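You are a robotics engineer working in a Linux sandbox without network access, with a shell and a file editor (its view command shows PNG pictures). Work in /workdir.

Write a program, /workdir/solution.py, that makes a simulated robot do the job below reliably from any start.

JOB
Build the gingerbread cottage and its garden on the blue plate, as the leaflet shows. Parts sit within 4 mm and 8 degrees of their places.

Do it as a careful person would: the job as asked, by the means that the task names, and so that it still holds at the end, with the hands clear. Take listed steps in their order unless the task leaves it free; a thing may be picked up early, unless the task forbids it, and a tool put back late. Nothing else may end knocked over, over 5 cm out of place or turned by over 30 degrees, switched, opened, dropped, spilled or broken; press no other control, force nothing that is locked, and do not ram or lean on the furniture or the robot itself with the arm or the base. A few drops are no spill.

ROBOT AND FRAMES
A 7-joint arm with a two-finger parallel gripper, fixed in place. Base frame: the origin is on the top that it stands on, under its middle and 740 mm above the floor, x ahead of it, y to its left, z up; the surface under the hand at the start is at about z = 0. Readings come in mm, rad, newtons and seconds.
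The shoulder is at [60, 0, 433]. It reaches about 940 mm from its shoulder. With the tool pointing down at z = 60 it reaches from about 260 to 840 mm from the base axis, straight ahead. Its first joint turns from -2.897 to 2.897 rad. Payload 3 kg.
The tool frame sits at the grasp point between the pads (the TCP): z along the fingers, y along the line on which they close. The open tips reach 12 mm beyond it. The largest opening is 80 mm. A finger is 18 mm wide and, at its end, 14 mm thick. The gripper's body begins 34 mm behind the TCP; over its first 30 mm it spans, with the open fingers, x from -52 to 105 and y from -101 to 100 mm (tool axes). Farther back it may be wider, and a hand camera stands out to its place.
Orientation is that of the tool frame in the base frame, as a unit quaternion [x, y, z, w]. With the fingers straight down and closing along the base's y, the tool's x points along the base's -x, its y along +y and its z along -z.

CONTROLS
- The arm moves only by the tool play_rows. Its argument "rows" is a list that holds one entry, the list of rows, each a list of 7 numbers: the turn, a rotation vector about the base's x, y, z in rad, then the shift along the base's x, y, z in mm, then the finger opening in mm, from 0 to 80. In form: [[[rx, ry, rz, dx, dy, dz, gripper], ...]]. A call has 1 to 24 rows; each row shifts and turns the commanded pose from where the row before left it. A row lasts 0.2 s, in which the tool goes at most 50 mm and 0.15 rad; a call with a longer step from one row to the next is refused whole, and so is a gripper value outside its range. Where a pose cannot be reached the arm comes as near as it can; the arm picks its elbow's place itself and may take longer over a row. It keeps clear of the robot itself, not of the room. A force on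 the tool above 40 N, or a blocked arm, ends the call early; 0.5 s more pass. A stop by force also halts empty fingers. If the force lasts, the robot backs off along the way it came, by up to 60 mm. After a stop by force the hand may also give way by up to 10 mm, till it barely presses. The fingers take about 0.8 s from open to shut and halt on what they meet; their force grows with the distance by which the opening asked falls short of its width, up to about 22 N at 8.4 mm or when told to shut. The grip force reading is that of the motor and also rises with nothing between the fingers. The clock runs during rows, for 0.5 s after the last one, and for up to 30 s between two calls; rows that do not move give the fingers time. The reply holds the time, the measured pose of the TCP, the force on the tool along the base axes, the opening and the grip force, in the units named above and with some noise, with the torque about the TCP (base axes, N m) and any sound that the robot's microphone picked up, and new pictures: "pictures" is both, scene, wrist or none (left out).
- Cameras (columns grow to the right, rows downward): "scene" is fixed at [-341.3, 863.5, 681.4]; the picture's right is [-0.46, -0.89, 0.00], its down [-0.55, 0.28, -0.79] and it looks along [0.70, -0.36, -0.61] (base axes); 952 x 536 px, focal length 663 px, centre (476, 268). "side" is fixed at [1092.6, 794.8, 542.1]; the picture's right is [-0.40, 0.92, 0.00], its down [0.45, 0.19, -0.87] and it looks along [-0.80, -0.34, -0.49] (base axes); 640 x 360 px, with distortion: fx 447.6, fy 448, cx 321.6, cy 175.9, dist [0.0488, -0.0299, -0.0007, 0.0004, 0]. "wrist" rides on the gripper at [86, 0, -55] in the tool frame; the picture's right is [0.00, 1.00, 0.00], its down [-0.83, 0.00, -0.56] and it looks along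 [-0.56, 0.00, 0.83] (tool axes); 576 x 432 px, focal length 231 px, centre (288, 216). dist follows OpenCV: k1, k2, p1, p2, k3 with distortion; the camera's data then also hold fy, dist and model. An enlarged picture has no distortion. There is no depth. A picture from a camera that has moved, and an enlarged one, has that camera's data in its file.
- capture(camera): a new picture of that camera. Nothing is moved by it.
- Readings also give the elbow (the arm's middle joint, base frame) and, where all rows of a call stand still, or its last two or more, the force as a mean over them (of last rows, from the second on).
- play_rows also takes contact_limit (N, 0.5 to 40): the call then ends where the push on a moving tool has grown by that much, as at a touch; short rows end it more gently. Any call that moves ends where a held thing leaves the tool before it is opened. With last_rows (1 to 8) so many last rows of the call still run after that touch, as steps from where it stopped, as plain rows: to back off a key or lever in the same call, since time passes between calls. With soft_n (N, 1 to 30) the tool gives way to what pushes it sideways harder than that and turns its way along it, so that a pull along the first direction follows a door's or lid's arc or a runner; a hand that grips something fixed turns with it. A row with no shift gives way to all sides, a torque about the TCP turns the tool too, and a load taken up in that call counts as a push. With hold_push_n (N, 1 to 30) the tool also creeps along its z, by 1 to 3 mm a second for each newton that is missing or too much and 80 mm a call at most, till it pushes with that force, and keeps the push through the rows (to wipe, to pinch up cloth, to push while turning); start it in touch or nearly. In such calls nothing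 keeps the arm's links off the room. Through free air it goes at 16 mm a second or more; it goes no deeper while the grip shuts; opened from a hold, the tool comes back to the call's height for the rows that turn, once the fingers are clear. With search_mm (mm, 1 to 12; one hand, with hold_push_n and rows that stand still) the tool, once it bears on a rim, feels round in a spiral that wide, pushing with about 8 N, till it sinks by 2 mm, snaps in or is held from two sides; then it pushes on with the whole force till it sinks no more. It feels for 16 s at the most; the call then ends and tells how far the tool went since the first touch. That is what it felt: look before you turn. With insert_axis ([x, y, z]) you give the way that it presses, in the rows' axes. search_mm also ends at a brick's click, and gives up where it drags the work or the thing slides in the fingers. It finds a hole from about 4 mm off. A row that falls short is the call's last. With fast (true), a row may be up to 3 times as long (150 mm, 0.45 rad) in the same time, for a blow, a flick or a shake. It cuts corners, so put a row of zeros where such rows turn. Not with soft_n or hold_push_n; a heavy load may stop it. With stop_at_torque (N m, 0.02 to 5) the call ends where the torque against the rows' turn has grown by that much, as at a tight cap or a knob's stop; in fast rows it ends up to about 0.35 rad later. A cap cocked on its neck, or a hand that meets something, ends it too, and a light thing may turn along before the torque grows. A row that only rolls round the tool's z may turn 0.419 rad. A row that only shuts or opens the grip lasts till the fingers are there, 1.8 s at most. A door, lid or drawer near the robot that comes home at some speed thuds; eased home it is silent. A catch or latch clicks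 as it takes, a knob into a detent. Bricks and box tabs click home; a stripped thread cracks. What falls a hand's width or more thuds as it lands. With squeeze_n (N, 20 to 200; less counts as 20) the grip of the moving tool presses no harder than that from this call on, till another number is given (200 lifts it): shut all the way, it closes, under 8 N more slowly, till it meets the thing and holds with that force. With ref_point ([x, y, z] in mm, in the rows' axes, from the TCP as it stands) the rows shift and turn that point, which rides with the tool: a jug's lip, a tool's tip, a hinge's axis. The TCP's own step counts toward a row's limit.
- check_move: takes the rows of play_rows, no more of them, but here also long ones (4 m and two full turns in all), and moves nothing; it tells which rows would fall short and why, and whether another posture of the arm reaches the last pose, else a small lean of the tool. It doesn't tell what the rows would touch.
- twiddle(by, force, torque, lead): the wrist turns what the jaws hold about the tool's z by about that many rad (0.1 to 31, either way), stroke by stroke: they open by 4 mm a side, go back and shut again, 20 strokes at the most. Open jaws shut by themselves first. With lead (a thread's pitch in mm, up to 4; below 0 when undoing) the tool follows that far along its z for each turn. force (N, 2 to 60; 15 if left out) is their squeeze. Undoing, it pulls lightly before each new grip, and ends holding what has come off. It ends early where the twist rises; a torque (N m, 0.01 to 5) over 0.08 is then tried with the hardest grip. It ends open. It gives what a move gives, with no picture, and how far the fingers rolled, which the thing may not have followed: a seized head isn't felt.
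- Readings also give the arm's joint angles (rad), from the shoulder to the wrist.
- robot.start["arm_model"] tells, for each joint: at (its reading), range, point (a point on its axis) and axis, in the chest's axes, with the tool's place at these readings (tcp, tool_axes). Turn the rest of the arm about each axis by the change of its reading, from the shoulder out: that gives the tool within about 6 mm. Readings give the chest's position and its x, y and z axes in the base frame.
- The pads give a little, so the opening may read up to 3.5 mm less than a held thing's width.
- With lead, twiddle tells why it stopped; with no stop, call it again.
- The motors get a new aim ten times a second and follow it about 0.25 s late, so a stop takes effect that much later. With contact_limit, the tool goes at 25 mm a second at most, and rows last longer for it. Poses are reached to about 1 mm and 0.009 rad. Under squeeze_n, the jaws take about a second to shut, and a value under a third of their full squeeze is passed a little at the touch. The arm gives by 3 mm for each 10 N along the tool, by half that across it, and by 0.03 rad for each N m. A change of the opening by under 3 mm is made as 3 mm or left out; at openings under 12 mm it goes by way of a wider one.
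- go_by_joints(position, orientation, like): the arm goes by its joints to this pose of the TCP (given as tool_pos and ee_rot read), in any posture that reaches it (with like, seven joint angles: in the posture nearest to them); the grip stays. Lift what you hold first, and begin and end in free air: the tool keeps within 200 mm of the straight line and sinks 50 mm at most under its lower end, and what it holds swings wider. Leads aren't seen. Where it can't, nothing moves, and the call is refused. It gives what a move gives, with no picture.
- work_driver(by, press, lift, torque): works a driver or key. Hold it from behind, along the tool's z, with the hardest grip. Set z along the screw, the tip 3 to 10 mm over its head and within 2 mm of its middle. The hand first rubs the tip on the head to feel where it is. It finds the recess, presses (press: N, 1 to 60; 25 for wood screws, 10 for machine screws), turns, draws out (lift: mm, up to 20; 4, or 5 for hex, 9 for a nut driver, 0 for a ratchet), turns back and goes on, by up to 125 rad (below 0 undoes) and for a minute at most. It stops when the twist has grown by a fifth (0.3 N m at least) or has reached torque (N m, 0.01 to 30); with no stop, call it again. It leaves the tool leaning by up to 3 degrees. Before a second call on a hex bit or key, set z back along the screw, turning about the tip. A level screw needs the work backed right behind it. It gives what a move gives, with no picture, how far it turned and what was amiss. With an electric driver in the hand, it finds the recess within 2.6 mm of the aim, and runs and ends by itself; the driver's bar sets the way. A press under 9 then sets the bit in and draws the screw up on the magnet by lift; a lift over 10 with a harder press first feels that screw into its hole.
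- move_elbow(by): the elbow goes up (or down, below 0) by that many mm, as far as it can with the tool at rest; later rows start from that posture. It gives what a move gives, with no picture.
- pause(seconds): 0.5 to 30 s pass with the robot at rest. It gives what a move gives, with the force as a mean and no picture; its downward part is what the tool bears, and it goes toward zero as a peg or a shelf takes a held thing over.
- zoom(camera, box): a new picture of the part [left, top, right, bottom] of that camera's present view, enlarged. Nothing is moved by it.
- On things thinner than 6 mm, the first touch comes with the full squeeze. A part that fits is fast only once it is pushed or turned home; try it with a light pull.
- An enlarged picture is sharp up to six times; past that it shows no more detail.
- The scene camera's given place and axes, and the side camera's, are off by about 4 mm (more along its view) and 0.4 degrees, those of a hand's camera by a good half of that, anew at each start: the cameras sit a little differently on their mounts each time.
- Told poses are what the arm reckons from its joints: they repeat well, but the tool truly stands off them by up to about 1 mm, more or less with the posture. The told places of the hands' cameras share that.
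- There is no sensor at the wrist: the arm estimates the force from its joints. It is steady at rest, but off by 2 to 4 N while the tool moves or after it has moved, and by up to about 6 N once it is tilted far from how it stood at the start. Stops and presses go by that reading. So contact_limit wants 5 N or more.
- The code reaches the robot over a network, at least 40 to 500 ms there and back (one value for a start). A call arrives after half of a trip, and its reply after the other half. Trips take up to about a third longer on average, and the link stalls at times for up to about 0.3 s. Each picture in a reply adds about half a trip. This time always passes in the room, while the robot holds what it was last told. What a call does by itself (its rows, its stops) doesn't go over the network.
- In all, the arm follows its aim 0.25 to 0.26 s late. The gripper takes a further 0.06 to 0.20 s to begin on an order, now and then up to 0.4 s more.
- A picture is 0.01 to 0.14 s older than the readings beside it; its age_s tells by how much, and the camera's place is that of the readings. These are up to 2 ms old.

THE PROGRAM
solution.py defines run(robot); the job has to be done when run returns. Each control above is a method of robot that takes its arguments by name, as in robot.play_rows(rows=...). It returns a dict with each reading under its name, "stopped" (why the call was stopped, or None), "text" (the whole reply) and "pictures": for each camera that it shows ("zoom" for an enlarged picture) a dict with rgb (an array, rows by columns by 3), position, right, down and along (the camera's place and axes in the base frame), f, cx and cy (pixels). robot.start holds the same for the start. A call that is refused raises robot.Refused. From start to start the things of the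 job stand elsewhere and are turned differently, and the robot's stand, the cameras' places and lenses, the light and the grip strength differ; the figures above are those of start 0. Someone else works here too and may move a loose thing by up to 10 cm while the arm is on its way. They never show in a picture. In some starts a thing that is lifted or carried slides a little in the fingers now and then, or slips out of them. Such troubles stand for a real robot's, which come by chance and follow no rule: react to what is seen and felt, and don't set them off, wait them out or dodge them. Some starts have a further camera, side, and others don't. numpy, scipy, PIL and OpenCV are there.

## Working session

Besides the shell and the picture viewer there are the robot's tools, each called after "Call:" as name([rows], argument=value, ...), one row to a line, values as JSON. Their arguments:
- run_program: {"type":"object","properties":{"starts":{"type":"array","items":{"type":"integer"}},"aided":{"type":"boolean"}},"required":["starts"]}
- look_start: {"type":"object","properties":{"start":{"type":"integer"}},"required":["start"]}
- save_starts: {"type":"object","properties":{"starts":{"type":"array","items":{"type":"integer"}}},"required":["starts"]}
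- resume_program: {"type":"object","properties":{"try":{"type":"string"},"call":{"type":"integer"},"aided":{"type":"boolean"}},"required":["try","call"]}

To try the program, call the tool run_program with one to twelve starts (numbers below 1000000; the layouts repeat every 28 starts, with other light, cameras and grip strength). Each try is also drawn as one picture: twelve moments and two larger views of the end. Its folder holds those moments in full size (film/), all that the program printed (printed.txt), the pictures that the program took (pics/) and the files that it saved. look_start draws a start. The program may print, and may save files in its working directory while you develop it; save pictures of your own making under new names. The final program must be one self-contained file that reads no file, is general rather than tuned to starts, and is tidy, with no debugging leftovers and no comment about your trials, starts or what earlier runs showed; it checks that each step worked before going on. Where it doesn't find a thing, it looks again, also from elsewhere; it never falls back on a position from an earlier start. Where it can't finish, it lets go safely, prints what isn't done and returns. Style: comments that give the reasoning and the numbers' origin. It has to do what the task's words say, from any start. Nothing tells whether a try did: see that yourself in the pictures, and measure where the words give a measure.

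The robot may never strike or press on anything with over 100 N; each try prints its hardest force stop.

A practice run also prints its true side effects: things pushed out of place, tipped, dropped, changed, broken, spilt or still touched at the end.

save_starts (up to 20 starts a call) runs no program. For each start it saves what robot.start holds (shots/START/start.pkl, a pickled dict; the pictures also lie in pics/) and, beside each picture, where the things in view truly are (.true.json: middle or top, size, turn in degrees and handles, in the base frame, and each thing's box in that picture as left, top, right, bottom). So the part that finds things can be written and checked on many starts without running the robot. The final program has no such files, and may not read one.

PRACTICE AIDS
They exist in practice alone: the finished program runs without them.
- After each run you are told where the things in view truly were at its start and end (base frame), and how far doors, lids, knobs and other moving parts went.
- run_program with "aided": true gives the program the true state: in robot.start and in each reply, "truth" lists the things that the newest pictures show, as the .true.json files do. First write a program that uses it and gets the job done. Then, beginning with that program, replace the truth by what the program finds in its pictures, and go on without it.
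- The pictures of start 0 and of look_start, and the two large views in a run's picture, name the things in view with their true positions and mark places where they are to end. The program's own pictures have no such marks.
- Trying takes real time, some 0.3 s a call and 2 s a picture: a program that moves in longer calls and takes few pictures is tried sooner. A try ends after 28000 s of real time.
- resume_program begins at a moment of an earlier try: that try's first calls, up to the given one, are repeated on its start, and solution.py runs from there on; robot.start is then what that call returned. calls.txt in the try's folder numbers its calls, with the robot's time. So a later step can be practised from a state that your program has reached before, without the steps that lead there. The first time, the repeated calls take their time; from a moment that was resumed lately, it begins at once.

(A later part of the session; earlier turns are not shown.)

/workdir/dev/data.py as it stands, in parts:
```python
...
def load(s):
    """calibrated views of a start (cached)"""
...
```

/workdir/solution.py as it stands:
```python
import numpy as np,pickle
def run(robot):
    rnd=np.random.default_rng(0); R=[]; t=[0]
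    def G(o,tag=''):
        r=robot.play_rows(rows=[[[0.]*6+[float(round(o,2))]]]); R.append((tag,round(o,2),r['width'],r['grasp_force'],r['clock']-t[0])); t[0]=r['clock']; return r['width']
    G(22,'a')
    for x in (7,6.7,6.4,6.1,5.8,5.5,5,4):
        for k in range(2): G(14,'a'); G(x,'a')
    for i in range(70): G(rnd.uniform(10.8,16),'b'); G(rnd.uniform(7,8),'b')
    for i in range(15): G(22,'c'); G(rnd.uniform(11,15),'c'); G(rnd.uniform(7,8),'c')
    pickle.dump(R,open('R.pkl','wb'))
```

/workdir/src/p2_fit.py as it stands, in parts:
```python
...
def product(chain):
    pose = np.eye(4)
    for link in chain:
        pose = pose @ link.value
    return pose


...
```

View /workdir/dev/a.png

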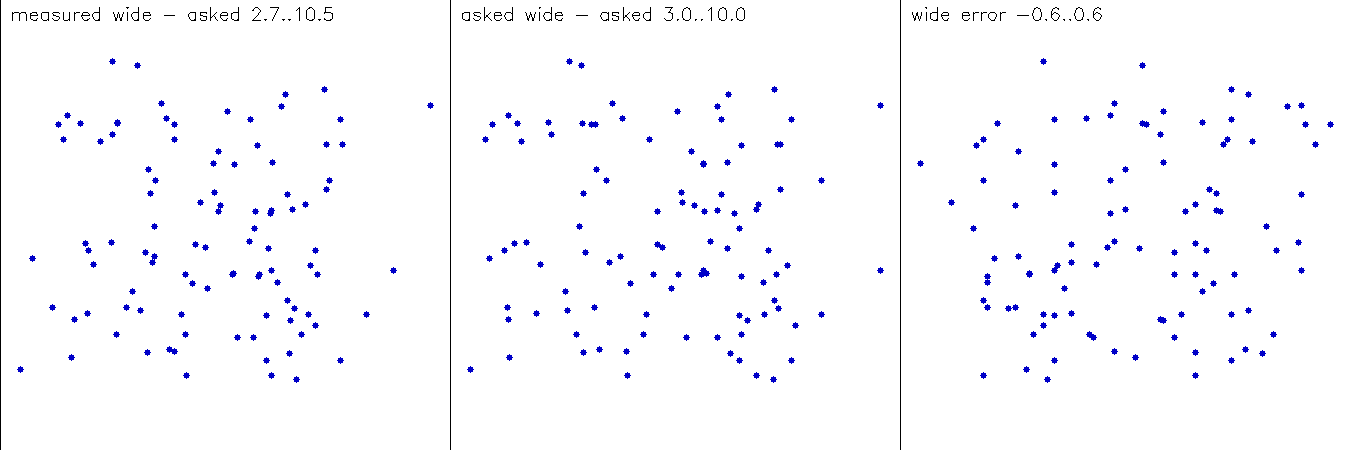

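```bash
cd /workdir; python3 - <<'E'
import pickle,numpy as np
R=pickle.load(open('runs/034_start3/R.pkl','rb'))
o=np.array([r[1] for r in R]); w=np.array([r[2] for r in R]); d=np.array([r[4] for r in R])
T=np.diff(w); A=np.diff(o); M=o[1:]-w[:-1]
print('open',np.sort(T[T>0]).round(1).tolist())
I=np.flatnonzero((T<0)&(o[1:]<8.5)); I=I[np.argsort(-M[I])]
print(' '.join('%.1f:%.1f'%(-M[i],-T[i]) for i in I))
# lattice test in the absolute position and travel
for name,x in (('abs close',w[1:][T<0]),('abs open',w[1:][T>0]),('travel close',T[T<0]),('travel open',T[T>0])):
    P=np.arange(.5,3,.005); S=np.abs(np.exp(2j*np.pi*x[None]/P[:,None]).mean(1)); k=S.argmax(); print(name,P[k].round(3),S[k].round(2))
E
```

```text
open [2.1, 2.9, 3.0, 3.0, 3.9, 3.9, 3.9, 3.9, 4.1, 4.1, 4.1, 4.1, 4.8, 4.8, 5.0, 5.1, 5.1, 5.1, 5.1, 5.1, 5.1, 5.9, 5.9, 5.9, 6.0, 6.0, 6.0, 6.0, 6.0, 6.0, 6.0, 6.0, 6.0, 6.0, 6.2, 6.2, 6.2, 6.2, 6.9, 6.9, 6.9, 6.9, 6.9, 6.9, 6.9, 6.9, 7.1, 7.1, 7.1, 7.1, 7.1, 7.1, 7.1, 7.1, 7.2, 7.2, 7.8, 7.8, 7.8, 8.0, 8.0, 8.0, 8.0, 8.0, 8.0, 8.0, 8.1, 8.1, 8.1, 8.1, 8.1, 8.1, 8.1, 8.1, 8.9, 9.0, 9.0, 9.0, 9.0, 9.0, 9.0, 9.0, 9.2, 10.1, 10.1, 12.9, 13.8, 14.0, 14.0, 14.0, 14.0, 14.0, 14.1, 14.1, 15.0, 15.0, 15.0, 15.2, 15.9, 16.1]
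2.7:3.7 3.0:3.2 3.3:3.9 3.5:2.8 3.6:3.0 3.6:2.9 3.7:4.6 3.8:4.4 3.9:3.2 4.0:4.1 4.0:4.6 4.0:4.2 4.1:4.4 4.3:3.7 4.5:4.6 4.5:3.4 4.5:3.9 4.6:5.3 4.6:3.9 4.6:3.9 4.7:5.3 4.9:5.3 5.0:3.9 5.0:5.6 5.1:5.3 5.1:6.0 5.2:4.8 5.2:5.0 5.2:5.5 5.3:5.3 5.3:5.5 5.3:5.0 5.4:4.6 5.5:4.8 5.6:6.4 5.7:6.5 5.7:5.0 5.7:5.1 5.7:5.0 5.8:6.4 5.9:6.6 5.9:6.2 5.9:6.9 6.0:6.4 6.1:6.2 6.2:6.0 6.3:6.4 6.3:6.7 6.4:6.0 6.4:6.2 6.5:6.4 6.5:6.0 6.5:6.4 6.7:5.9 6.8:7.1 6.8:7.1 6.8:6.4 6.8:7.6 7.1:7.2 7.1:6.4 7.2:7.9 7.2:7.2 7.2:7.1 7.2:6.7 7.3:7.6 7.3:7.6 7.4:8.0 7.4:8.3 7.4:7.6 7.5:7.4 7.5:7.4 7.5:8.5 7.5:7.8 7.5:7.1 7.6:8.0 7.7:6.9 7.8:6.9 7.8:7.6 7.8:8.3 7.8:8.7 7.9:8.5 7.9:7.8 7.9:8.5 8.0:9.0 8.1:8.8 8.1:8.0 8.2:8.8 8.2:8.5 8.3:9.0 8.3:8.5 8.4:8.7 8.5:7.6 8.5:8.3 8.5:8.0 8.6:8.3 8.8:8.1 8.8:9.7 8.8:8.3 9.3:9.9 9.8:10.1 10.5:9.7
abs close 0.69 0.29
abs open 0.765 0.35
travel close 0.51 0.2
travel open 1.0 0.81
```

```bash
cd /workdir; python3 - <<'E'
import pickle,numpy as np,itertools
R=pickle.load(open('runs/034_start3/R.pkl','rb'))
o=np.array([r[1] for r in R]); w=np.array([r[2] for r in R])
I=np.array([i for i in range(3,len(R)) if o[i]<8.5 and o[i-2]<9])
X=np.c_[w[I-1],o[I-1],o[I],w[I-2],o[I-2]]; y=w[I]; P=np.r_[np.arange(.7,3.1,.02)]
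res=[]
for c in itertools.product((-2,-1,-.5,0,.5,1,1.5,2),repeat=5):
    if np.count_nonzero(c)>3: continue
    r=y-X@np.array(c); S=np.abs(np.exp(2j*np.pi*r[None]/P[:,None]).mean(1)); k=S.argmax(); res.append((S[k].round(2),P[k].round(2),c,np.std(r).round(2)))
res=[r for r in res if r[3]>.8]
for r in sorted(res,reverse=True)[:6]: print(r)
E
```

```text
(np.float64(0.86), np.float64(2.0), (2, 0, 0, 0, 0), np.float64(2.93))
(np.float64(0.83), np.float64(2.0), (1.5, 0.5, 0, 0, 0), np.float64(2.93))
(np.float64(0.82), np.float64(2.06), (0, 0, 0, 2, 0), np.float64(1.69))
(np.float64(0.77), np.float64(2.08), (-0.5, 0.5, 0, 2, 0), np.float64(1.71))
(np.float64(0.74), np.float64(2.0), (2, 0, 0.5, 0, -0.5), np.float64(2.92))
(np.float64(0.72), np.float64(2.54), (2, 0.5, 0, 0, -0.5), np.float64(3.71))
```

```bash
cd /workdir; ls; wc -l src/*; ls dev; ls runs | tail -8; cat mk.py
```

```text
dev
mk.py
old
pics
runs
shots
solution.py
src
start0
  308 src/p1_shapes.py
  243 src/p2_fit.py
  215 src/p3_arm.py
  383 src/p4_find.py
  218 src/p5_plan.py
  528 src/p6_build.py
 1895 total
a.jpg
a.png
b.jpg
b.png
c.png
cal.py
cal0.pkl
cal1.pkl
cal3.pkl
cal6.pkl
cal8.pkl
calib0.pkl
calib1.pkl
calib10.pkl
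calib12.pkl
calib20.pkl
calib22.pkl
calib25.pkl
calib26.pkl
calib3.pkl
calib6.pkl
calib8.pkl
calib9.pkl
cands.pkl
cands.py
col.py
col2.py
d.png
data.py
e.png
e1.py
ed.py
eval.pkl
exp_frag.py
exp_g2.py
exp_grip.py
exp_ridge.py
exp_slip.py
explib.py
f2.py
f3.py
f4.py
f5.py
f6.py
f7.py
fitplate.py
harness.py
held_old.py
jumps.py
l7.pkl
layout.py
lg.sh
logs.py
mfit.py
mfit2.py
mont.py
o1
o2
ov.py
ov0.jpg
ov1.jpg
plan.txt
plate18.pkl
plate18b.pkl
prog1.py
prog2.py
prog3.py
prog4.py
rack.py
rack2.py
rec.py
rel.py
sc14.pkl
score.py
show.py
show2.py
t.py
tcal.py
teval.py
tfind.py
theld_old.py
tleaf.py
tools.py
tplan.py
tplate.py
031_start3
031_start6
032_start1
032_start25
032_start3
032_start6
033_start3
034_start3
import sys,glob,base64,pickle
# mk.py [last] [state file or -] [drops dict]
last=int(sys.argv[1]) if len(sys.argv)>1 else 20
st=open(sys.argv[2],'rb').read() if len(sys.argv)>2 and sys.argv[2]!='-' else b''
s=''.join(open(f).read() for f in sorted(glob.glob('/workdir/src/p[1-9]*.py')))+open('/workdir/dev/harness.py').read()
open('/workdir/solution.py','w').write(s+'LAST=%d\nSTATE=%r\nDROPS=%s\n'%(last,base64.b64encode(st).decode(),sys.argv[3] if len(sys.argv)>3 else '{}'))
if st: print('call',pickle.loads(st)['calls'])
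```

```bash
cd /workdir; cat src/p1*.py src/p2*.py
```

```text
"""Build the gingerbread cottage and its garden on the blue plate.

The kit's parts are known as solid models. They are found by colour, measured by fitting the
models' edges to pictures, and carried in the leaflet's order. Each part is measured again
before the grasp, in the fingers, and in its place. Units are mm, degrees, N and s.
"""
import collections
import functools
import itertools
from typing import NamedTuple

import cv2
import numpy as np
from numpy.linalg import inv, norm
from scipy.ndimage import maximum_filter1d
from scipy.spatial import ConvexHull, KDTree
from scipy.spatial.transform import Rotation


# ---------------------------------------------------------------------------------------------
# Poses are 4 x 4 matrices.

def frame(rotation=np.eye(3), place=(0, 0, 0)):
    """One pose, or an array of them for an array of rotations."""
    pose = np.tile(np.eye(4), (*rotation.shape[:-2], 1, 1))
    pose[..., :3, :3], pose[..., :3, 3] = rotation, place
    return pose


def shift(x, y, z):
    return frame(place=(x, y, z))


def turn(axis, degrees):
    return frame(Rotation.from_euler(axis, degrees, degrees=True).as_matrix())


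def apply(pose, points):
    return np.asarray(points, float) @ pose[:3, :3].T + pose[:3, 3]


def twist(pose):
    """A pose as six numbers: the shift, then the rotation vector in degrees."""
    return np.r_[pose[:3, 3], Rotation.from_matrix(pose[:3, :3]).as_rotvec(degrees=True)]


def untwist(six):
    return frame(Rotation.from_rotvec(six[..., 3:], degrees=True).as_matrix(), six[..., :3])


def at_height(pose, z):
    return shift(0, 0, z - pose[2, 3]) @ pose


def heading(vector):
    return np.degrees(np.arctan2(vector[1], vector[0]))


def wrap(degrees):
    return (degrees + 180) % 360 - 180


def unit(vectors):
    return vectors / np.maximum(norm(vectors, axis=-1, keepdims=True), 1e-9)


# ---------------------------------------------------------------------------------------------
# Shapes are unions of convex solids, each given by its colour and its corner points.

def box(x, y, z):
    return np.array(list(itertools.product(x, y, z)), float)


def slab(outline, y=(-4, 4)):
    """A prism over an outline in x and z. All the biscuits are 8 thick."""
    return np.array([(x, side, z) for x, z in outline for side in y], float)


def lathe(profile, x=0, y=0, sides=20):
    """A round solid about an upright axis, from (radius, height) pairs."""
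    angles = np.arange(sides) * 2 * np.pi / sides
    return np.array([(x + r * np.cos(a), y + r * np.sin(a), z)
                     for r, z in profile for a in angles])


def both_sides(outline):
    return [outline, [(-x, z) for x, z in outline]]


class Shape:
    """Holds a model's bounding planes, points along its edges and points on its skin."""

    def __init__(self, solids, spacing=2.0, bevel=0.0):
        self.colours = [colour for colour, _ in solids]
        self.solids = [points for _, points in solids]
        self.corners = np.vstack(self.solids)
        self.middle = (self.corners.min(0) + self.corners.max(0)) / 2
        self.radius = norm(self.corners - self.middle, axis=1).max()
        hulls = [ConvexHull(points) for points in self.solids]
        faces = [np.unique(hull.equations.round(4), axis=0) for hull in hulls]
        self.planes = np.vstack(faces)
        self.starts = np.cumsum([0] + [len(f) for f in faces[:-1]])
        edges = self._outside(np.vstack([self._edges(k, hull, spacing)
                                         for k, hull in enumerate(hulls)]))
        self.edge, self.tangent = edges[:, 1:4], edges[:, 4:7]
        self.face_a, self.face_b = edges[:, 7:10], edges[:, 10:13]
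        self.edge_colour = np.array(self.colours)[edges[:, 0].astype(int)]
        self.bevel = (bevel * ((self.face_a * self.face_b).sum(1) < 0.3)
                      * (self.edge_colour != "window"))
        self.line = np.unique(edges[:, 0] + 1j * edges[:, 13], return_inverse=True)[1]
        self.direction = (np.abs(self.tangent) > 0.5) @ (1, 2, 4)  # alike for like directions
        skin = self._outside(np.vstack([self._skin(k, hull, spacing)
                                        for k, hull in enumerate(hulls)]))
        self.skin, self.normal = skin[:, 1:4], skin[:, 4:7]
        self.skin_colour = np.array(self.colours)[skin[:, 0].astype(int)]

    @staticmethod
    def _edges(index, hull, spacing):
        rows = []
        normals = hull.equations[:, :3]
        for i, corner in itertools.product(range(len(normals)), range(3)):
            j = hull.neighbors[i, corner]
            if j > i and normals[i] @ normals[j] < 0.9999:
                a, b = hull.points[np.delete(hull.simplices[i], corner)]
                count = max(1, int(norm(b - a) / spacing))
                rows += [[index, *(a + (b - a) * (k + 0.5) / count), *unit(b - a),
                          *normals[i], *normals[j], len(rows)] for k in range(count)]
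        return np.array(rows)

    @staticmethod
    def _skin(index, hull, spacing):
        random = np.random.default_rng(index)
        triangles = hull.points[hull.simplices]
        sides = triangles[:, 1:] - triangles[:, :1]
        area = norm(np.cross(sides[:, 0], sides[:, 1]), axis=1) / 2
        count = int(area.sum() / (2 * spacing ** 2)) + 1
        chosen = random.choice(len(area), count, p=area / area.sum())
        points = (random.dirichlet((1, 1, 1), count)[:, :, None] * triangles[chosen]).sum(1)
        return np.c_[np.full(count, index), points, hull.equations[chosen, :3]]

    def _outside(self, rows):
        """Drops the points that lie on a seam or inside another solid of this shape."""
        depth = self.distances(rows[:, 1:4])
        depth[np.arange(len(rows)), rows[:, 0].astype(int)] = 1
        return rows[depth.min(1) > 0.05]

    def distances(self, points):
        """From each point to each solid: negative inside, and never too large outside."""
        heights = points @ self.planes[:, :3].T + self.planes[:, 3]
        return np.maximum.reduceat(heights, self.starts, axis=1)

    def lines(self, eye):
        """How surely each edge point shows a line to this eye: 1 on a rim, 0.4 on a crease."""
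        to_eye = unit(eye - self.edge)
        a, b = (self.face_a * to_eye).sum(1), (self.face_b * to_eye).sum(1)
        # Faces that meet at under 45 degrees show no line, and faces seen edge-on a double one.
        crease = ((self.face_a * self.face_b).sum(1) < 0.7) & (np.minimum(a, b) > 0.15)
        return np.where(a * b < 0, 1.0, 0.4 * crease)

    def bevelled(self, eye):
        """The edge points, moved to where the bevels make the edges appear to this eye."""
        a, b = (((face * (eye - self.edge)).sum(1) ** 2)[:, None]
                for face in (self.face_a, self.face_b))
        return self.edge - self.bevel[:, None] * (a * self.face_a + b * self.face_b) / (a + b + 1e-9)

    def hides(self, points, eye, margin=-0.1):
        """Which points are behind this shape, grown by margin, as seen from eye."""
        hidden = np.zeros(len(points), bool)
        rays = unit(eye - points)
        near = norm(np.cross(self.middle - points, rays), axis=1) < self.radius + margin + 1
        if near.any():
            planes = self.planes.astype(np.float32)
            heights = points[near].astype(np.float32) @ planes[:, :3].T + (planes[:, 3] - margin)
            slopes = rays[near].astype(np.float32) @ planes[:, :3].T + 1e-9
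            crossing = -heights / slopes
            enter = np.maximum.reduceat(np.where(slopes < 0, crossing, 0), self.starts, axis=1)
            leave = np.minimum.reduceat(np.where(slopes > 0, crossing, 1e9), self.starts, axis=1)
            before_eye = enter < norm(eye - points[near], axis=1)[:, None]
            hidden[near] = ((leave > enter + 0.2) & (leave > 0.8) & before_eye).any(1)
        return hidden


# ---------------------------------------------------------------------------------------------
# The kit, as measured in enlarged pictures. A part's origin is the middle of its foot. The
# plate's origin is the middle of its top, with x to the right and y to the back in the leaflet.

PLATE_HALF, PLATE_THICKNESS, RACK_THICKNESS = (133.8, 112.1), 8, 5
GABLE_Y = (59, -27)                   # back and front slot
WALL_X, HOUSE_Y = 44, 16
DOOR_AT, CHIMNEY_AT, PEG_AT = (0, -41), (30, 92), (98, -40)
TREES_AT = ((100, 50), (-100, 40))
POSTS_AT = ((-75, -93), (-30, -93), (30, -93), (75, -93))
EAVE = (60.5, 65)                     # x and z of the corner between a gable's slope and its stop
ROOF_LEAN = 50                        # of a laid roof panel, from upright
NOTCH_Z, RIDGE_HEIGHT, RIDGE_PEG_PITCH, STEM_HEIGHT = 96, 20, 36, 22
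TALLEST = 134                         # the gumdrops on the ridge


def rails(x, y, across, half_gap, half_length):
    """Two rails, 12 high, with a lead-in on the sides that face each other."""
    profile = [(half_gap + out, z) for out, z in [(0, 0), (4.8, 0), (4.8, 12), (2, 12), (0, 9)]]
    axes = [0, 1, 2] if across == "x" else [1, 0, 2]
    return [slab(outline, (-half_length, half_length))[:, axes] + (x, y, 0)
            for outline in both_sides(profile)]


def plate_solids():
    icing = [lathe([(11.2, 0), (11.2, 12)], *at) for at in POSTS_AT]
    for y in GABLE_Y:
        icing += rails(0, y, "y", 4.8, 31.8) + rails(0, y, "x", 52.8, 9.5)
    for x in (-WALL_X, WALL_X):
        icing += rails(x, HOUSE_Y, "x", 4.8, 28)
    for at, half_x, half_y in [(DOOR_AT, 15.8, 4.8), (CHIMNEY_AT, 10.8, 10.8),
                               (TREES_AT[0], 11.8, 4.8), (TREES_AT[1], 11.8, 4.8)]:
        icing += rails(*at, "y", half_y, half_x) + rails(*at, "x", half_x, half_y + 4.8)
    return ([("blue", box(*np.outer(PLATE_HALF, (-1, 1)), (-PLATE_THICKNESS, 0))),
             ("wood", lathe([(3, 0), (3, 30.5), (2, 32)], *PEG_AT, 12))]
            + [("orange", lathe([(8.1, 0), (8.1, 0.3)], 0, y)) for y in (-63, -82, -101)]
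            + [("white", solid) for solid in icing])


def rack_solids():
    return ([("wood", box((-62, 62), (-90, 90), (0, RACK_THICKNESS)))]
            + [("wood", rail + (0, 0, RACK_THICKNESS))
               for y in (-75, -25, 25, 75) for rail in rails(0, y, "y", 4.8, 50)])


def window(x, z, half_width, half_height):
    return "window", box((x - half_width, x + half_width), (-4.7, 4.7),
                         (z - half_height, z + half_height))


def gable_solids():
    outlines = [[(-52, 0), (52, 0), (52, 47), (-52, 47)],
                [(-52, 47), (52, 47), (52, 72.2), (23.7, 96), (-23.7, 96), (-52, 72.2)]]
    for outline in ([(7, 96), (23.7, 96), (9.4, 108), (8.4, 108), (7, 105)],
                    [(52, 47), (66.2, 60.9), EAVE, (52, 72.2)],
                    [EAVE, (66.2, 60.9), (72, 66.6), (66.1, 71.6)]):
        outlines += both_sides(outline)
    return ([("ginger", slab(outline)) for outline in outlines]
            + [window(0, 72.1, 9.6, 9.1), window(-29, 34, 7.6, 7.1), window(29, 34, 7.6, 7.1)])


def tree_solids():
    tiers = [(11, 0, 11, 18), (24, 18, 10, 41), (18, 41, 6.5, 61), (12, 61, 0.6, 80)]
    return [("green", slab([(-a, low), (a, low), (b, high), (-b, high)]))
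            for a, low, b, high in tiers]


def door_solids():
    arch = [(15 * np.cos(a), 36 + 15 * np.sin(a)) for a in np.linspace(0, np.pi, 11)]
    return [("red", slab([(-15, 0), (15, 0)] + arch))]


def ridge_solids():
    return ([("pink", box((-49, 49), (-6, 6), (0, RIDGE_HEIGHT)))]
            + [("white", box((49 * s, 58 * s), (-9, 9), (0, RIDGE_HEIGHT))) for s in (-1, 1)]
            + [("wood", lathe([(2.4, RIDGE_HEIGHT), (2.4, 28), (1.5, 29)], k * RIDGE_PEG_PITCH, 0, 8))
               for k in (-1, 0, 1)])


def post_solids():
    """The red bands stand a little proud, so that their borders count as edges."""
    bands = [0, 2.8, 6.7, 12.2, 16.1, 21.7, 25.6, 31.1, 35, 39.7]
    return [(("white", "red")[k % 2], lathe([(6 + k % 2 / 10, z) for z in (low, high)], sides=16))
            for k, (low, high) in enumerate(zip(bands, bands[1:]))]


PLATE, RACK = Shape(plate_solids(), 3.0), Shape(rack_solids(), 3.0)
SHAPES = {
    "plate": PLATE,
    "rack": RACK,
    "gable": Shape(gable_solids(), bevel=0.8),
    "wall": Shape([("ginger", box((-38.3, 38.3), (-4, 4), (0, 66.2))),
                   window(-17, 38.2, 9.8, 9), window(17, 38.2, 9.8, 9)], bevel=1.0),
    "roof panel": Shape([("brown", box((-60.2, 60.2), (-4, 4), (0, 58)))], bevel=1.1),
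    "ridge": Shape(ridge_solids(), 1.5, bevel=0.6),
    "gumdrop": Shape([("orange", lathe([(9, 0), (9, 9), (8, 15), (4, 18.5)]))], 1.0),
    "chimney": Shape([("fudge", box((-10, 10), (-10, 10), (0, 119))),
                      ("white", box((-11.8, 11.8), (-11.8, 11.8), (119, 126)))], bevel=1.0),
    "door": Shape(door_solids(), 1.5, bevel=0.7),
    "tree": Shape(tree_solids(), 1.5, bevel=0.5),
    "post": Shape(post_solids(), 1.0),
    "stem": Shape([("cream", lathe([(10, 0), (10, STEM_HEIGHT)]))], 1.0),
    "cap": Shape([("red", lathe([(18, 0), (18, 10), (14.5, 17), (6.5, 21)], sides=24))], 1.5),
}

# The hand in the tool frame, measured in side views. A finger is given with its pad's face
# at y = 0. The pads have a V-groove along z and one along x, which cross 3 beyond the TCP.
PAD_OUTLINE = [(-9, -6), (9, -6), (9, 8), (5, 12), (-5, 12), (-9, 8)]
FINGER = Shape([("black", slab(PAD_OUTLINE, (0, 9.5))), ("white", slab(PAD_OUTLINE, (9.5, 14.3))),
                ("white", np.vstack([box((-9, 9), (8, 15.5), [-6]), box((-9, 9), (17, 26), [-22])])),
                ("white", box((-10.5, 10.5), (12, 26), (-37, -22)))], 1.0)
HAND = Shape([("white", box((-20, 20), (-102, 102), (-115, -35))),            # body
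              ("black", box((-53, -30), (-17, 17), (-82, -37))),              # box behind it
              ("black", slab([(79, -66), (97, -43), (108, -62), (91, -86)], (-14, 14))),  # camera
              ("black", slab([(28, -85), (28, -101), (86, -80), (80, -66)], (-6, 6))),    # its arm
              ("white", lathe([(48, -260), (48, -100)], sides=12))], 5.0)     # wrist
# The upper arm or the forearm, from its first joint, with room for its bends.
LIMB = Shape([("white", lathe([(50, -70), (95, -30), (95, 390), (50, 440)], sides=8))], 30.0)
WRIST = Shape([("white", lathe([(50, -105), (115, -55), (115, 55), (50, 105)], sides=8))], 30.0)
# The room that is left to the leaflet on its easel behind the mat, in the plate's frame.
LEAFLET = Shape([("white", apply(shift(-190, 220, -16) @ turn("z", 101),
                                 slab([(-5, 0), (180, 0), (180, 290), (120, 290)], (-215, 215))))],
                8.0)
# The slab that the robot is bolted to and the pole on it, in the base frame.
STAND = Shape([("black", box((-205, 150), (-135, 215), (70, 100))),
               ("black", lathe([(25, 100), (25, 400)], -160, 165, 8))], 8.0)


# ---------------------------------------------------------------------------------------------
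# Measuring: uncertain poses are adjusted till the models' edges lie on the pictures' edges.

class Pose:
    """An uncertain pose: a guess and its spread along and about its own axes (0 = fixed)."""

    def __init__(self, guess, spread=(0,) * 6):
        self.value, self.guess = guess.copy(), guess.copy()
        self.spread = np.array(spread, float)

    def loosen(self, *spread):
        """Takes the present value as the guess for the next measurement."""
        self.guess, self.spread = self.value.copy(), np.array(spread, float)
        return self


def product(chain):
    pose = np.eye(4)
    for link in chain:
        pose = pose @ link.value
    return pose


class Body:
    """A shape at the end of a chain of poses that begins at the robot's base."""

    def __init__(self, shape, *chain):
        self.shape, self.chain = shape, list(chain)

    @property
    def pose(self):
        return product(self.chain)

    def hides(self, points, eye, margin=-0.1):
        back = inv(self.pose)
        return self.shape.hides(apply(back, points), apply(back, eye), margin)


class Part(Body):
    def __init__(self, kind, *chain):
        super().__init__(SHAPES[kind], *chain)
        self.kind = kind


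class View:
    """A picture, its camera's chain of poses, and the hand as it stood at that moment."""

    def __init__(self, picture, camera, tool, opening, limbs=()):
        self.rgb = cv2.GaussianBlur(picture["rgb"].astype(np.float32), (0, 0), 0.8)
        self.f, self.centre = picture["f"], np.array([picture["cx"], picture["cy"]])
        self.size = np.array(self.rgb.shape[1::-1])
        self.slack = Pose(np.eye(4))  # lets this one picture shift against the others
        self.camera, self.tool = [*camera, self.slack], tool
        self.fingers = [Body(FINGER, tool, Pose(turn("z", a) @ shift(0, opening / 2, 0)))
                        for a in (0, 180)]
        self.hand = self.fingers + [Body(HAND, tool), *limbs] * (tool not in camera)

    @property
    def eye(self):
        return product(self.camera)[:3, 3]

    def project(self, points):
        local = apply(inv(product(self.camera)), points)
        depth = np.maximum(local[..., 2], 1)
        return local[..., :2] / depth[..., None] * self.f + self.centre, depth

    def shows(self, points, blockers):
        """Which points are in the picture and behind neither the hand nor a blocker."""
        pixels, depth = self.project(points)
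        shown = (depth > 20) & (pixels > 4).all(1) & (pixels < self.size - 4).all(1)
        for body, margin in [(b, -0.1) for b in blockers] + [(b, 0.0) for b in self.hand]:
            shown[shown] = ~body.hides(points[shown], self.eye, margin)
        return shown

    def sample(self, pixels, image=None):
        """The image at an array of pixel places with two leading axes."""
        pixels = (pixels - 0.5).astype(np.float32)
        return cv2.remap(self.rgb if image is None else image, pixels[..., 0], pixels[..., 1],
                         cv2.INTER_LINEAR, borderMode=cv2.BORDER_REPLICATE)


class Outline:
    """The edges of one body that one view shows, with the picture's contrast across them."""

    STEP = 0.5  # px between the contrast's samples

    def __init__(self, view, body, blockers):
        shape, pose = body.shape, body.pose
        eye = apply(inv(pose), view.eye)
        trust = shape.lines(eye)
        chosen = np.flatnonzero(trust)
        chosen = chosen[view.shows(apply(pose, shape.edge[chosen]), {body, *blockers})]
        self.view, self.body, self.chosen, self.trust = view, body, chosen, trust[chosen]
        self.local = shape.bevelled(eye)[chosen]

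    def look(self, reach):
        """Samples the contrast up to reach mm to either side of where the edges now fall."""
        view, pose = self.view, self.body.pose
        self.points = apply(pose, self.local)
        pixels, depth = view.project(self.points)
        ahead = self.points + 0.1 * self.body.shape.tangent[self.chosen] @ pose[:3, :3].T
        along = unit(view.project(ahead)[0] - pixels)
        across = along[:, ::-1] * (-1, 1)
        self.scale = view.f / np.median(depth)
        self.reach = max(reach * self.scale, 2.0)
        count = int(self.reach / self.STEP) + 2
        offsets = np.arange(-count - 2, count + 3) * self.STEP
        line = pixels[:, None] + offsets[:, None] * across[:, None]
        strip = sum(view.sample(line + k * along[:, None]) for k in (-2, 0, 2)) / 3
        # Dividing by the brightness's root lets edges in the shade count like lit ones.
        self.contrast = (norm(strip[:, 4:] - strip[:, :-4], axis=2)
                         / np.sqrt(strip[:, 2:-2].max(2) / 128 + 0.15))
        self.offsets = offsets[2:-2]
        sideways = (across * (pixels - view.centre)).sum(1) / view.f
        self.gradient = (np.c_[across, -sideways] * (view.f / depth)[:, None]
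                         @ product(view.camera)[:3, :3].T)

    def slopes(self, link):
        """How many px each edge point moves across its edge for each of the link's six axes."""
        total = np.zeros((len(self.points), 6))
        for chain, sign in ((self.body.chain, 1), (self.view.camera, -1)):
            if link in chain:
                pose = product(chain[:chain.index(link) + 1])
                gradient = self.gradient @ pose[:3, :3]
                lever = np.cross(apply(inv(pose), self.points), gradient) * np.pi / 180
                total += sign * np.c_[gradient, lever]
        return total

    def swell(self):
        """How many px each edge point moves across its edge if the body grows by 1 mm."""
        shape = self.body.shape
        outward = unit(shape.face_a + shape.face_b)[self.chosen] @ self.body.pose[:3, :3].T
        return (self.gradient * outward).sum(1)

    def peaks(self):
        """The offset in px of the likeliest edge near each point, and its contrast."""
        left, middle, right = self.contrast[:, :-2], self.contrast[:, 1:-1], self.contrast[:, 2:]
        offsets = self.offsets[1:-1]
        merit = (np.minimum(middle, 50) * (middle >= left) * (middle > right)
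                 * np.exp(-(offsets / self.reach) ** 2))
        best = (np.arange(len(merit)), merit.argmax(1))
        bend = np.minimum(left[best] - 2 * middle[best] + right[best], -1e-6)
        fine = np.clip((left[best] - right[best]) / (2 * bend), -1, 1) * self.STEP
        return offsets[best[1]] + fine, middle[best] * (merit[best] > 0)


def outlines(sights, blockers):
    found = [Outline(view, body, blockers) for view, body in sights]
    return [outline for outline in found if len(outline.chosen) >= 5]


def hunt(sights, link, reach, blockers=()):
    """Moves one link to where most edges match, out of many trials within twice its spread."""
    lines = outlines(sights, blockers)
    if not lines:
        return
    random = np.random.default_rng(0)
    for line in lines:
        line.look(reach)
    slopes = [line.slopes(link) for line in lines]
    seeds = np.zeros((1, 6))
    for size in (2.0, 0.5, 0.15):
        trials = np.vstack([seeds, seeds[random.integers(len(seeds), size=2500)]
                            + random.uniform(-size, size, (2500, 6)) * link.spread])
        score = np.zeros(len(trials))
        for line, slope in zip(lines, slopes):
            some = slice(None, None, len(slope) // 250 + 1)
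            merit = (line.contrast / (line.contrast + 20))[some].astype(np.float32)
            blur = max(1.0, size * reach * line.scale / line.STEP / 30)
            merit = cv2.GaussianBlur(merit, (2 * int(3 * blur) + 1, 1), blur)
            merit = (merit - merit.mean(1, keepdims=True)) * line.trust[some, None]
            column = np.rint((trials @ slope[some].T - line.offsets[0]) / line.STEP).astype(int)
            column = np.clip(column, 0, len(line.offsets) - 1)
            score += merit[np.arange(len(merit)), column].sum(1) * some.step
        seeds = trials[np.argsort(-score)[:12]]
    link.value = link.value @ untwist(seeds[0])


def adjust(sights, links, reaches=(2.5, 2, 1.5, 1.2, 1, 1), blockers=()):
    """Least squares over the links, with edges sought within each reach (mm) in turn.

    Sights are (view, body) pairs. Returns the share of the edges that were found in place,
    and leaves each link's remaining uncertainty in its attribute doubt.
    """
    spread = np.concatenate([link.spread for link in links])
    free = spread > 0
    lines, stiffness = [], np.diag(spread[free] ** -2)
    for number, reach in enumerate(reaches):
        if number % 3 == 0:
            lines = outlines(sights, blockers)
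        drift = np.concatenate([twist(inv(link.guess) @ link.value) for link in links])
        stiffness = np.diag(spread[free] ** -2)
        pull = -stiffness @ drift[free]
        for line in lines:
            line.look(reach)
            offset, contrast = line.peaks()
            # A point is good to 0.2 mm and 0.7 px, and all the points of an edge share an error
            # of 0.3 mm. So a long edge does not outweigh a short one.
            weight = (line.trust * np.clip((contrast - 6) / 20, 0, 1)
                      / (1 + (offset / (0.4 * line.reach)) ** 2) ** 2
                      / (0.5 + (0.2 * line.scale) ** 2))
            edge = line.body.shape.line[line.chosen]
            weight /= 1 + np.bincount(edge, weight)[edge] * (0.3 * line.scale) ** 2
            slopes = np.hstack([line.slopes(link) for link in links])[:, free]
            # Shading makes a thing look 0.3 mm stouter or leaner all round. That is solved for
            # and left out, or it would be taken for a change of distance.
            swell = line.swell()
            shared = slopes.T @ (weight * swell)
            share = shared / (weight @ swell ** 2 + 0.3 ** -2)
            stiffness += slopes.T @ (slopes * weight[:, None]) - np.outer(share, shared)
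            pull += slopes.T @ (weight * offset) - share * (weight @ (swell * offset))
        step = np.zeros(len(spread))
        step[free] = np.linalg.solve(stiffness, pull)
        for link, six in zip(links, step.reshape(-1, 6)):
            link.value = link.value @ untwist(six)
    doubt = np.zeros(len(spread))
    doubt[free] = np.sqrt(np.diag(inv(stiffness)))
    for link, six in zip(links, doubt.reshape(-1, 6)):
        link.doubt = six
    return support(lines)


def tally(lines):
    """For all the edge points: a weight, and from 0 to 1 how closely a clear edge lies there.

    Long edges match however far a part has slid along them, so the short ones count more.
    """
    weights, hits = [np.zeros(0)], [np.zeros(0)]
    for line in lines:
        line.look(1.5)
        offset, contrast = line.peaks()
        direction, trust = line.body.shape.direction[line.chosen], np.sqrt(line.trust)
        weights.append(trust / np.sqrt(np.bincount(direction, trust)[direction] + 2))
        hits.append(np.exp(-offset ** 2 / (1 + (0.45 * line.scale) ** 2)) * np.clip(contrast / 8 - 0.5, 0, 1))
    return np.concatenate(weights), np.concatenate(hits)


def support(lines):
    """The share of the edges that are found in place, or nan if too few of them show."""
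    weights, hits = tally(lines)
    return weights @ (hits > 0.2) / weights.sum() if weights.sum() > 4 else np.nan
```

```bash
cd /workdir; cat src/p3*.py
```

```text
# ---------------------------------------------------------------------------------------------
# The arm and its cameras.

DOWN = frame(np.diag([-1.0, 1.0, -1.0]))  # fingers down, closing along the base's y
# The wrist camera in the tool frame as built; how it sits today is calibrated at the start.
MOUNT = frame(turn("y", -34.19)[:3, :3] @ turn("z", 90)[:3, :3], (85.7, 0, -55.4))
# From the arm's model: the wrist joint lies 207 behind the TCP and 88 beside the tool's axis,
# and can be 200 to 719 from the shoulder. The last joint turns 164 degrees off its middle.
WRIST_BACK, WRIST_ASIDE, FULL_FOLD, FULL_STRETCH, FULL_ROLL = 207, 88, 200, 719, 164
UPPER_ARM, FOREARM = 327, 393


def yaw_and_lean(pose):
    """Splits the tool's orientation into a yaw and, in the yawed axes, a lean off the vertical."""
    axis = np.cross((0, 0, -1), pose[:3, 2])
    lean = unit(axis) * np.degrees(np.arccos(np.clip(-pose[2, 2], -1, 1)))
    yaw = heading(Rotation.from_rotvec(-lean, degrees=True).apply(pose[:3, 1])) - 90
    return yaw, apply(turn("z", -yaw), lean)


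def sweep(start, end, parts, laps=0):
    """Poses at these parts of a straight line. An upright load stays upright on the way."""
    (yaw_a, lean_a), (yaw_b, lean_b) = yaw_and_lean(start), yaw_and_lean(end)
    spin = wrap(yaw_b - yaw_a) + 360 * laps
    return [shift(*(start[:3, 3] + (end[:3, 3] - start[:3, 3]) * part))
            @ turn("z", yaw_a + spin * part)
            @ untwist(np.r_[0, 0, 0, lean_a + (lean_b - lean_a) * part]) @ DOWN for part in parts]


def row(start, end, opening):
    spin = Rotation.from_matrix(end[:3, :3] @ start[:3, :3].T).as_rotvec()
    return [float(v) for v in (*spin, *(end[:3, 3] - start[:3, 3]), opening)]


def camera_pose(picture):
    axes = np.array([picture["right"], picture["down"], picture["along"]]).T
    return frame(Rotation.from_matrix(axes).as_matrix(), picture["position"])


def viewpoint(target, yaw, height, slant=0.3, lean=0):
    """The tool pose that has the camera this high over target, set back by slant times that."""
    pose = turn("z", yaw) @ DOWN @ turn("y", lean)
    camera = target + height * (np.array([0, 0, 1]) + slant * apply(turn("z", yaw), (-1, 0, 0)))
    pose[:3, 3] = camera - pose[:3, :3] @ MOUNT[:3, 3]
    return pose


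def pointing(start, end):
    """A pose at start with its z toward end."""
    return frame(Rotation.align_vectors([end - start], [(0, 0, 1)])[0].as_matrix(), start)


class Arm:
    def __init__(self, robot):
        self.robot = robot
        self.note(robot.start)
        self.opening = 80.0
        self.aim = None  # the commanded pose, while the arm stands well short of it
        self.lenses = robot.start["pictures"]
        self.shoulder = np.add(robot.start["chest position"], robot.start["arm_model"]["point"][1])
        # Spreads are the task's figures for how far the cameras sit off their told places.
        self.mount = Pose(MOUNT, (2, 2, 3, 0.3, 0.3, 0.3))
        self.scene = Pose(camera_pose(self.lenses["scene"]), (4, 4, 8, 0.4, 0.4, 0.4))
        # The wrist camera's told place has a constant offset in the base frame.
        told = camera_pose(self.lenses["wrist"]) @ inv(MOUNT)
        self.told_offset = told[:3, 3] - self.pose[:3, 3]

    def note(self, reply):
        self.pose = frame(Rotation.from_quat(reply["ee_rot"]).as_matrix(), reply["tool_pos"])
        self.width, self.force = reply["width"], reply["grasp_force"]
        self.elbow, self.angles = np.array(reply["elbow"]), np.array(reply["joint angles"])
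        self.stopped = reply["stopped"]

    def bearing(self, point):
        return heading(point - self.shoulder)

    def posture(self, pose):
        """The wrist's distance from the shoulder and the last joint's angle off its middle."""
        x, z = pose[:3, 0], pose[:3, 2]
        line = pose[:3, 3] - WRIST_BACK * z - self.shoulder
        aside = line - (line @ z) * z
        roll = np.degrees(np.arctan2(np.cross(aside, x) @ z, -aside @ x))
        return np.hypot(line @ z, norm(aside) - WRIST_ASIDE), wrap(roll - 45)

    def wrist(self, pose, elbow):
        """The wrist joint's place: beside the tool's axis, on the elbow's side."""
        flange, z = apply(pose, (0, 0, -WRIST_BACK)), pose[:3, 2]
        return flange + WRIST_ASIDE * unit(np.cross(np.cross(z, elbow - flange), z))

    def high_elbow(self, pose):
        """The elbow's place when it is up."""
        line = self.wrist(pose, self.shoulder) - self.shoulder
        along = (line @ line + UPPER_ARM ** 2 - FOREARM ** 2) / (2 * norm(line))
        up = unit(np.cross(np.cross(line, (0, 0, 1)), line))
        return self.shoulder + along * unit(line) + np.sqrt(max(UPPER_ARM ** 2 - along ** 2, 0)) * up

    def limbs(self):
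        """The arm as it stands, which may be in the scene camera's way."""
        wrist, flange = self.wrist(self.pose, self.elbow), apply(self.pose, (0, 0, -WRIST_BACK))
        return [Body(LIMB, Pose(pointing(self.shoulder, self.elbow))),
                Body(LIMB, Pose(pointing(self.elbow, wrist))),
                Body(WRIST, Pose(pointing((wrist + flange) / 2, flange)))]

    def raise_elbow(self):
        """The elbow can drift low, where the forearm nears the table and the joints' ends."""
        sag = self.high_elbow(self.pose)[2] - self.elbow[2]
        if sag > 50:
            self.note(self.robot.move_elbow(by=float(sag - 20)))

    def untwine(self, pose):
        """Goes by the joints to an upright pose, with the arm's two twisting joints at zero."""
        like = np.array(self.robot.start["joint angles"])
        like[[0, 2, 4, 6]] = np.radians(self.bearing(pose[:3, 3])), 0, 0, -np.pi / 4
        self.note(self.robot.go_by_joints(
            position=pose[:3, 3].tolist(), like=like.tolist(),
            orientation=Rotation.from_matrix(pose[:3, :3]).as_quat().tolist()))
        self.aim = None

    def path(self, start, end, speed, pace=0.13):
        """Poses up to speed mm and pace rad apart, turning the way that the last joint allows."""
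        fine = np.linspace(0, 1, 17)
        rolls = np.array([self.posture(pose)[1] for pose in sweep(start, end, fine)])
        laps = 0
        if norm(twist(inv(start) @ end)[3:]) > 45:
            laps = round((rolls[-1] - rolls[0] - wrap(np.diff(rolls)).sum()) / 360)
        poses = sweep(start, end, fine, laps)
        angle = 16 * max(norm(row(a, b, 0)[:3]) for a, b in zip(poses, poses[1:]))
        count = int(max(norm(end[:3, 3] - start[:3, 3]) / speed, angle / pace)) + 1
        steps = np.arange(1.0, count + 1)
        if count > 1 and 10 < speed <= 50:  # ease in and out
            steps = np.r_[1 / 3, steps[:-1], count - 1 / 3, count]
        return sweep(start, end, steps / count, laps)

    def rows(self, waypoints, speed, pace=0.13):
        poses = [self.pose if self.aim is None else self.aim]
        for end in waypoints:
            poses += self.path(poses[-1], end, speed, pace)
        return [row(a, b, self.opening) for a, b in zip(poses, poses[1:])]

    def play(self, rows, **options):
        """Returns why the rows were stopped, or None."""
        self.note(self.robot.play_rows(rows=[rows], **options))
        return self.stopped

    def reaches(self, *waypoints):
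        """Asks the robot whether it could go through the waypoints."""
        rows = self.rows(waypoints, 400, 1.0)[:24]
        try:
            return "would fall short" not in self.robot.check_move(rows=[rows])["text"]
        except self.robot.Refused:  # the way is too long or turns too much
            return False

    def away(self, pose):
        """The way to a pose, with mm and degrees counted alike."""
        return norm(twist(inv(pose) @ self.pose))

    def move(self, *waypoints, speed=45, **options):
        """Goes through the poses at up to speed mm a row. Returns why it stopped, or None."""
        rows, self.aim = self.rows(waypoints, speed), None
        for first in range(0, len(rows), 24):
            if self.play(rows[first:first + 24], **options):
                return self.stopped
        if self.away(waypoints[-1]) > 3:  # it may only be late
            self.play([[0.0] * 6 + [self.opening]] * 5)
        if self.away(waypoints[-1]) > 3 and not self.stopped:
            self.aim = waypoints[-1]
        return self.stopped

    def grip(self, opening, squeeze=200):
        self.opening = float(min(opening, 80))
        self.play([[0.0] * 6 + [self.opening]] * 2, squeeze_n=squeeze)

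    def pinch(self, width, least):
        """Closes with a force from least to about 5 N, under the 7 N that dent soft food.

        The force is about 2.6 N for each mm that the jaws aim under the width, but they land
        only to about 0.6 mm. A change of just under 3 mm is made as exactly 3 mm, though. So
        they first land beside the thing, and take that step if it ends 0.4 to 1.4 mm inside it.
        That step is not to be had under 12 mm, where they simply try till the force is right.
        They are never asked for a whole mm under the width, which would bring 20 N.
        """
        for attempt in range(40):
            aim = width - 0.3 * (attempt // 12)
            self.grip(aim + 6 + attempt * 0.7 % 2)
            if aim > 11:
                self.grip(aim + 2.2 + 0.25 * (attempt % 3))
                if self.width < aim + 1.6:
                    continue
                self.grip(max(self.width - 2.1, aim - 0.4))
            else:
                self.grip(width - min(0.4 + 0.03 * attempt, 0.7))
            if self.force >= (least if attempt < 20 else 1.0):
                return

    def look(self, camera, points=None, margin=8):
        """A view that is enlarged on the points as far as they allow, or the whole picture."""
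        lens, tool = self.lenses[camera], Pose(self.pose)
        chain = [tool, self.mount] if camera == "wrist" else [self.scene]
        size = np.array(lens["rgb"].shape[1::-1])
        low, high = np.zeros(2), size
        if points is not None:
            pixels, depth = View(lens, chain, tool, self.width).project(points)
            pad = margin * lens["f"] / np.median(depth)
            low, high = np.clip([pixels.min(0) - pad, pixels.max(0) + pad], 0, size)
        half = size / 2 * np.clip(((high - low) / size).max(), 1 / 6, 1)
        middle = np.clip((low + high) / 2, half, size - half)
        corners = [int(v) for v in np.rint(np.r_[middle - half, middle + half])]
        picture = self.robot.zoom(camera=camera, box=corners)["pictures"]["zoom"]
        if camera == "wrist":
            # The camera's data are finer and fresher than the last reading of the tool's pose.
            self.pose = shift(*-self.told_offset) @ camera_pose(picture) @ inv(MOUNT)
            tool.value = tool.guess = self.pose
        return View(picture, chain, tool, self.width, self.limbs())
```

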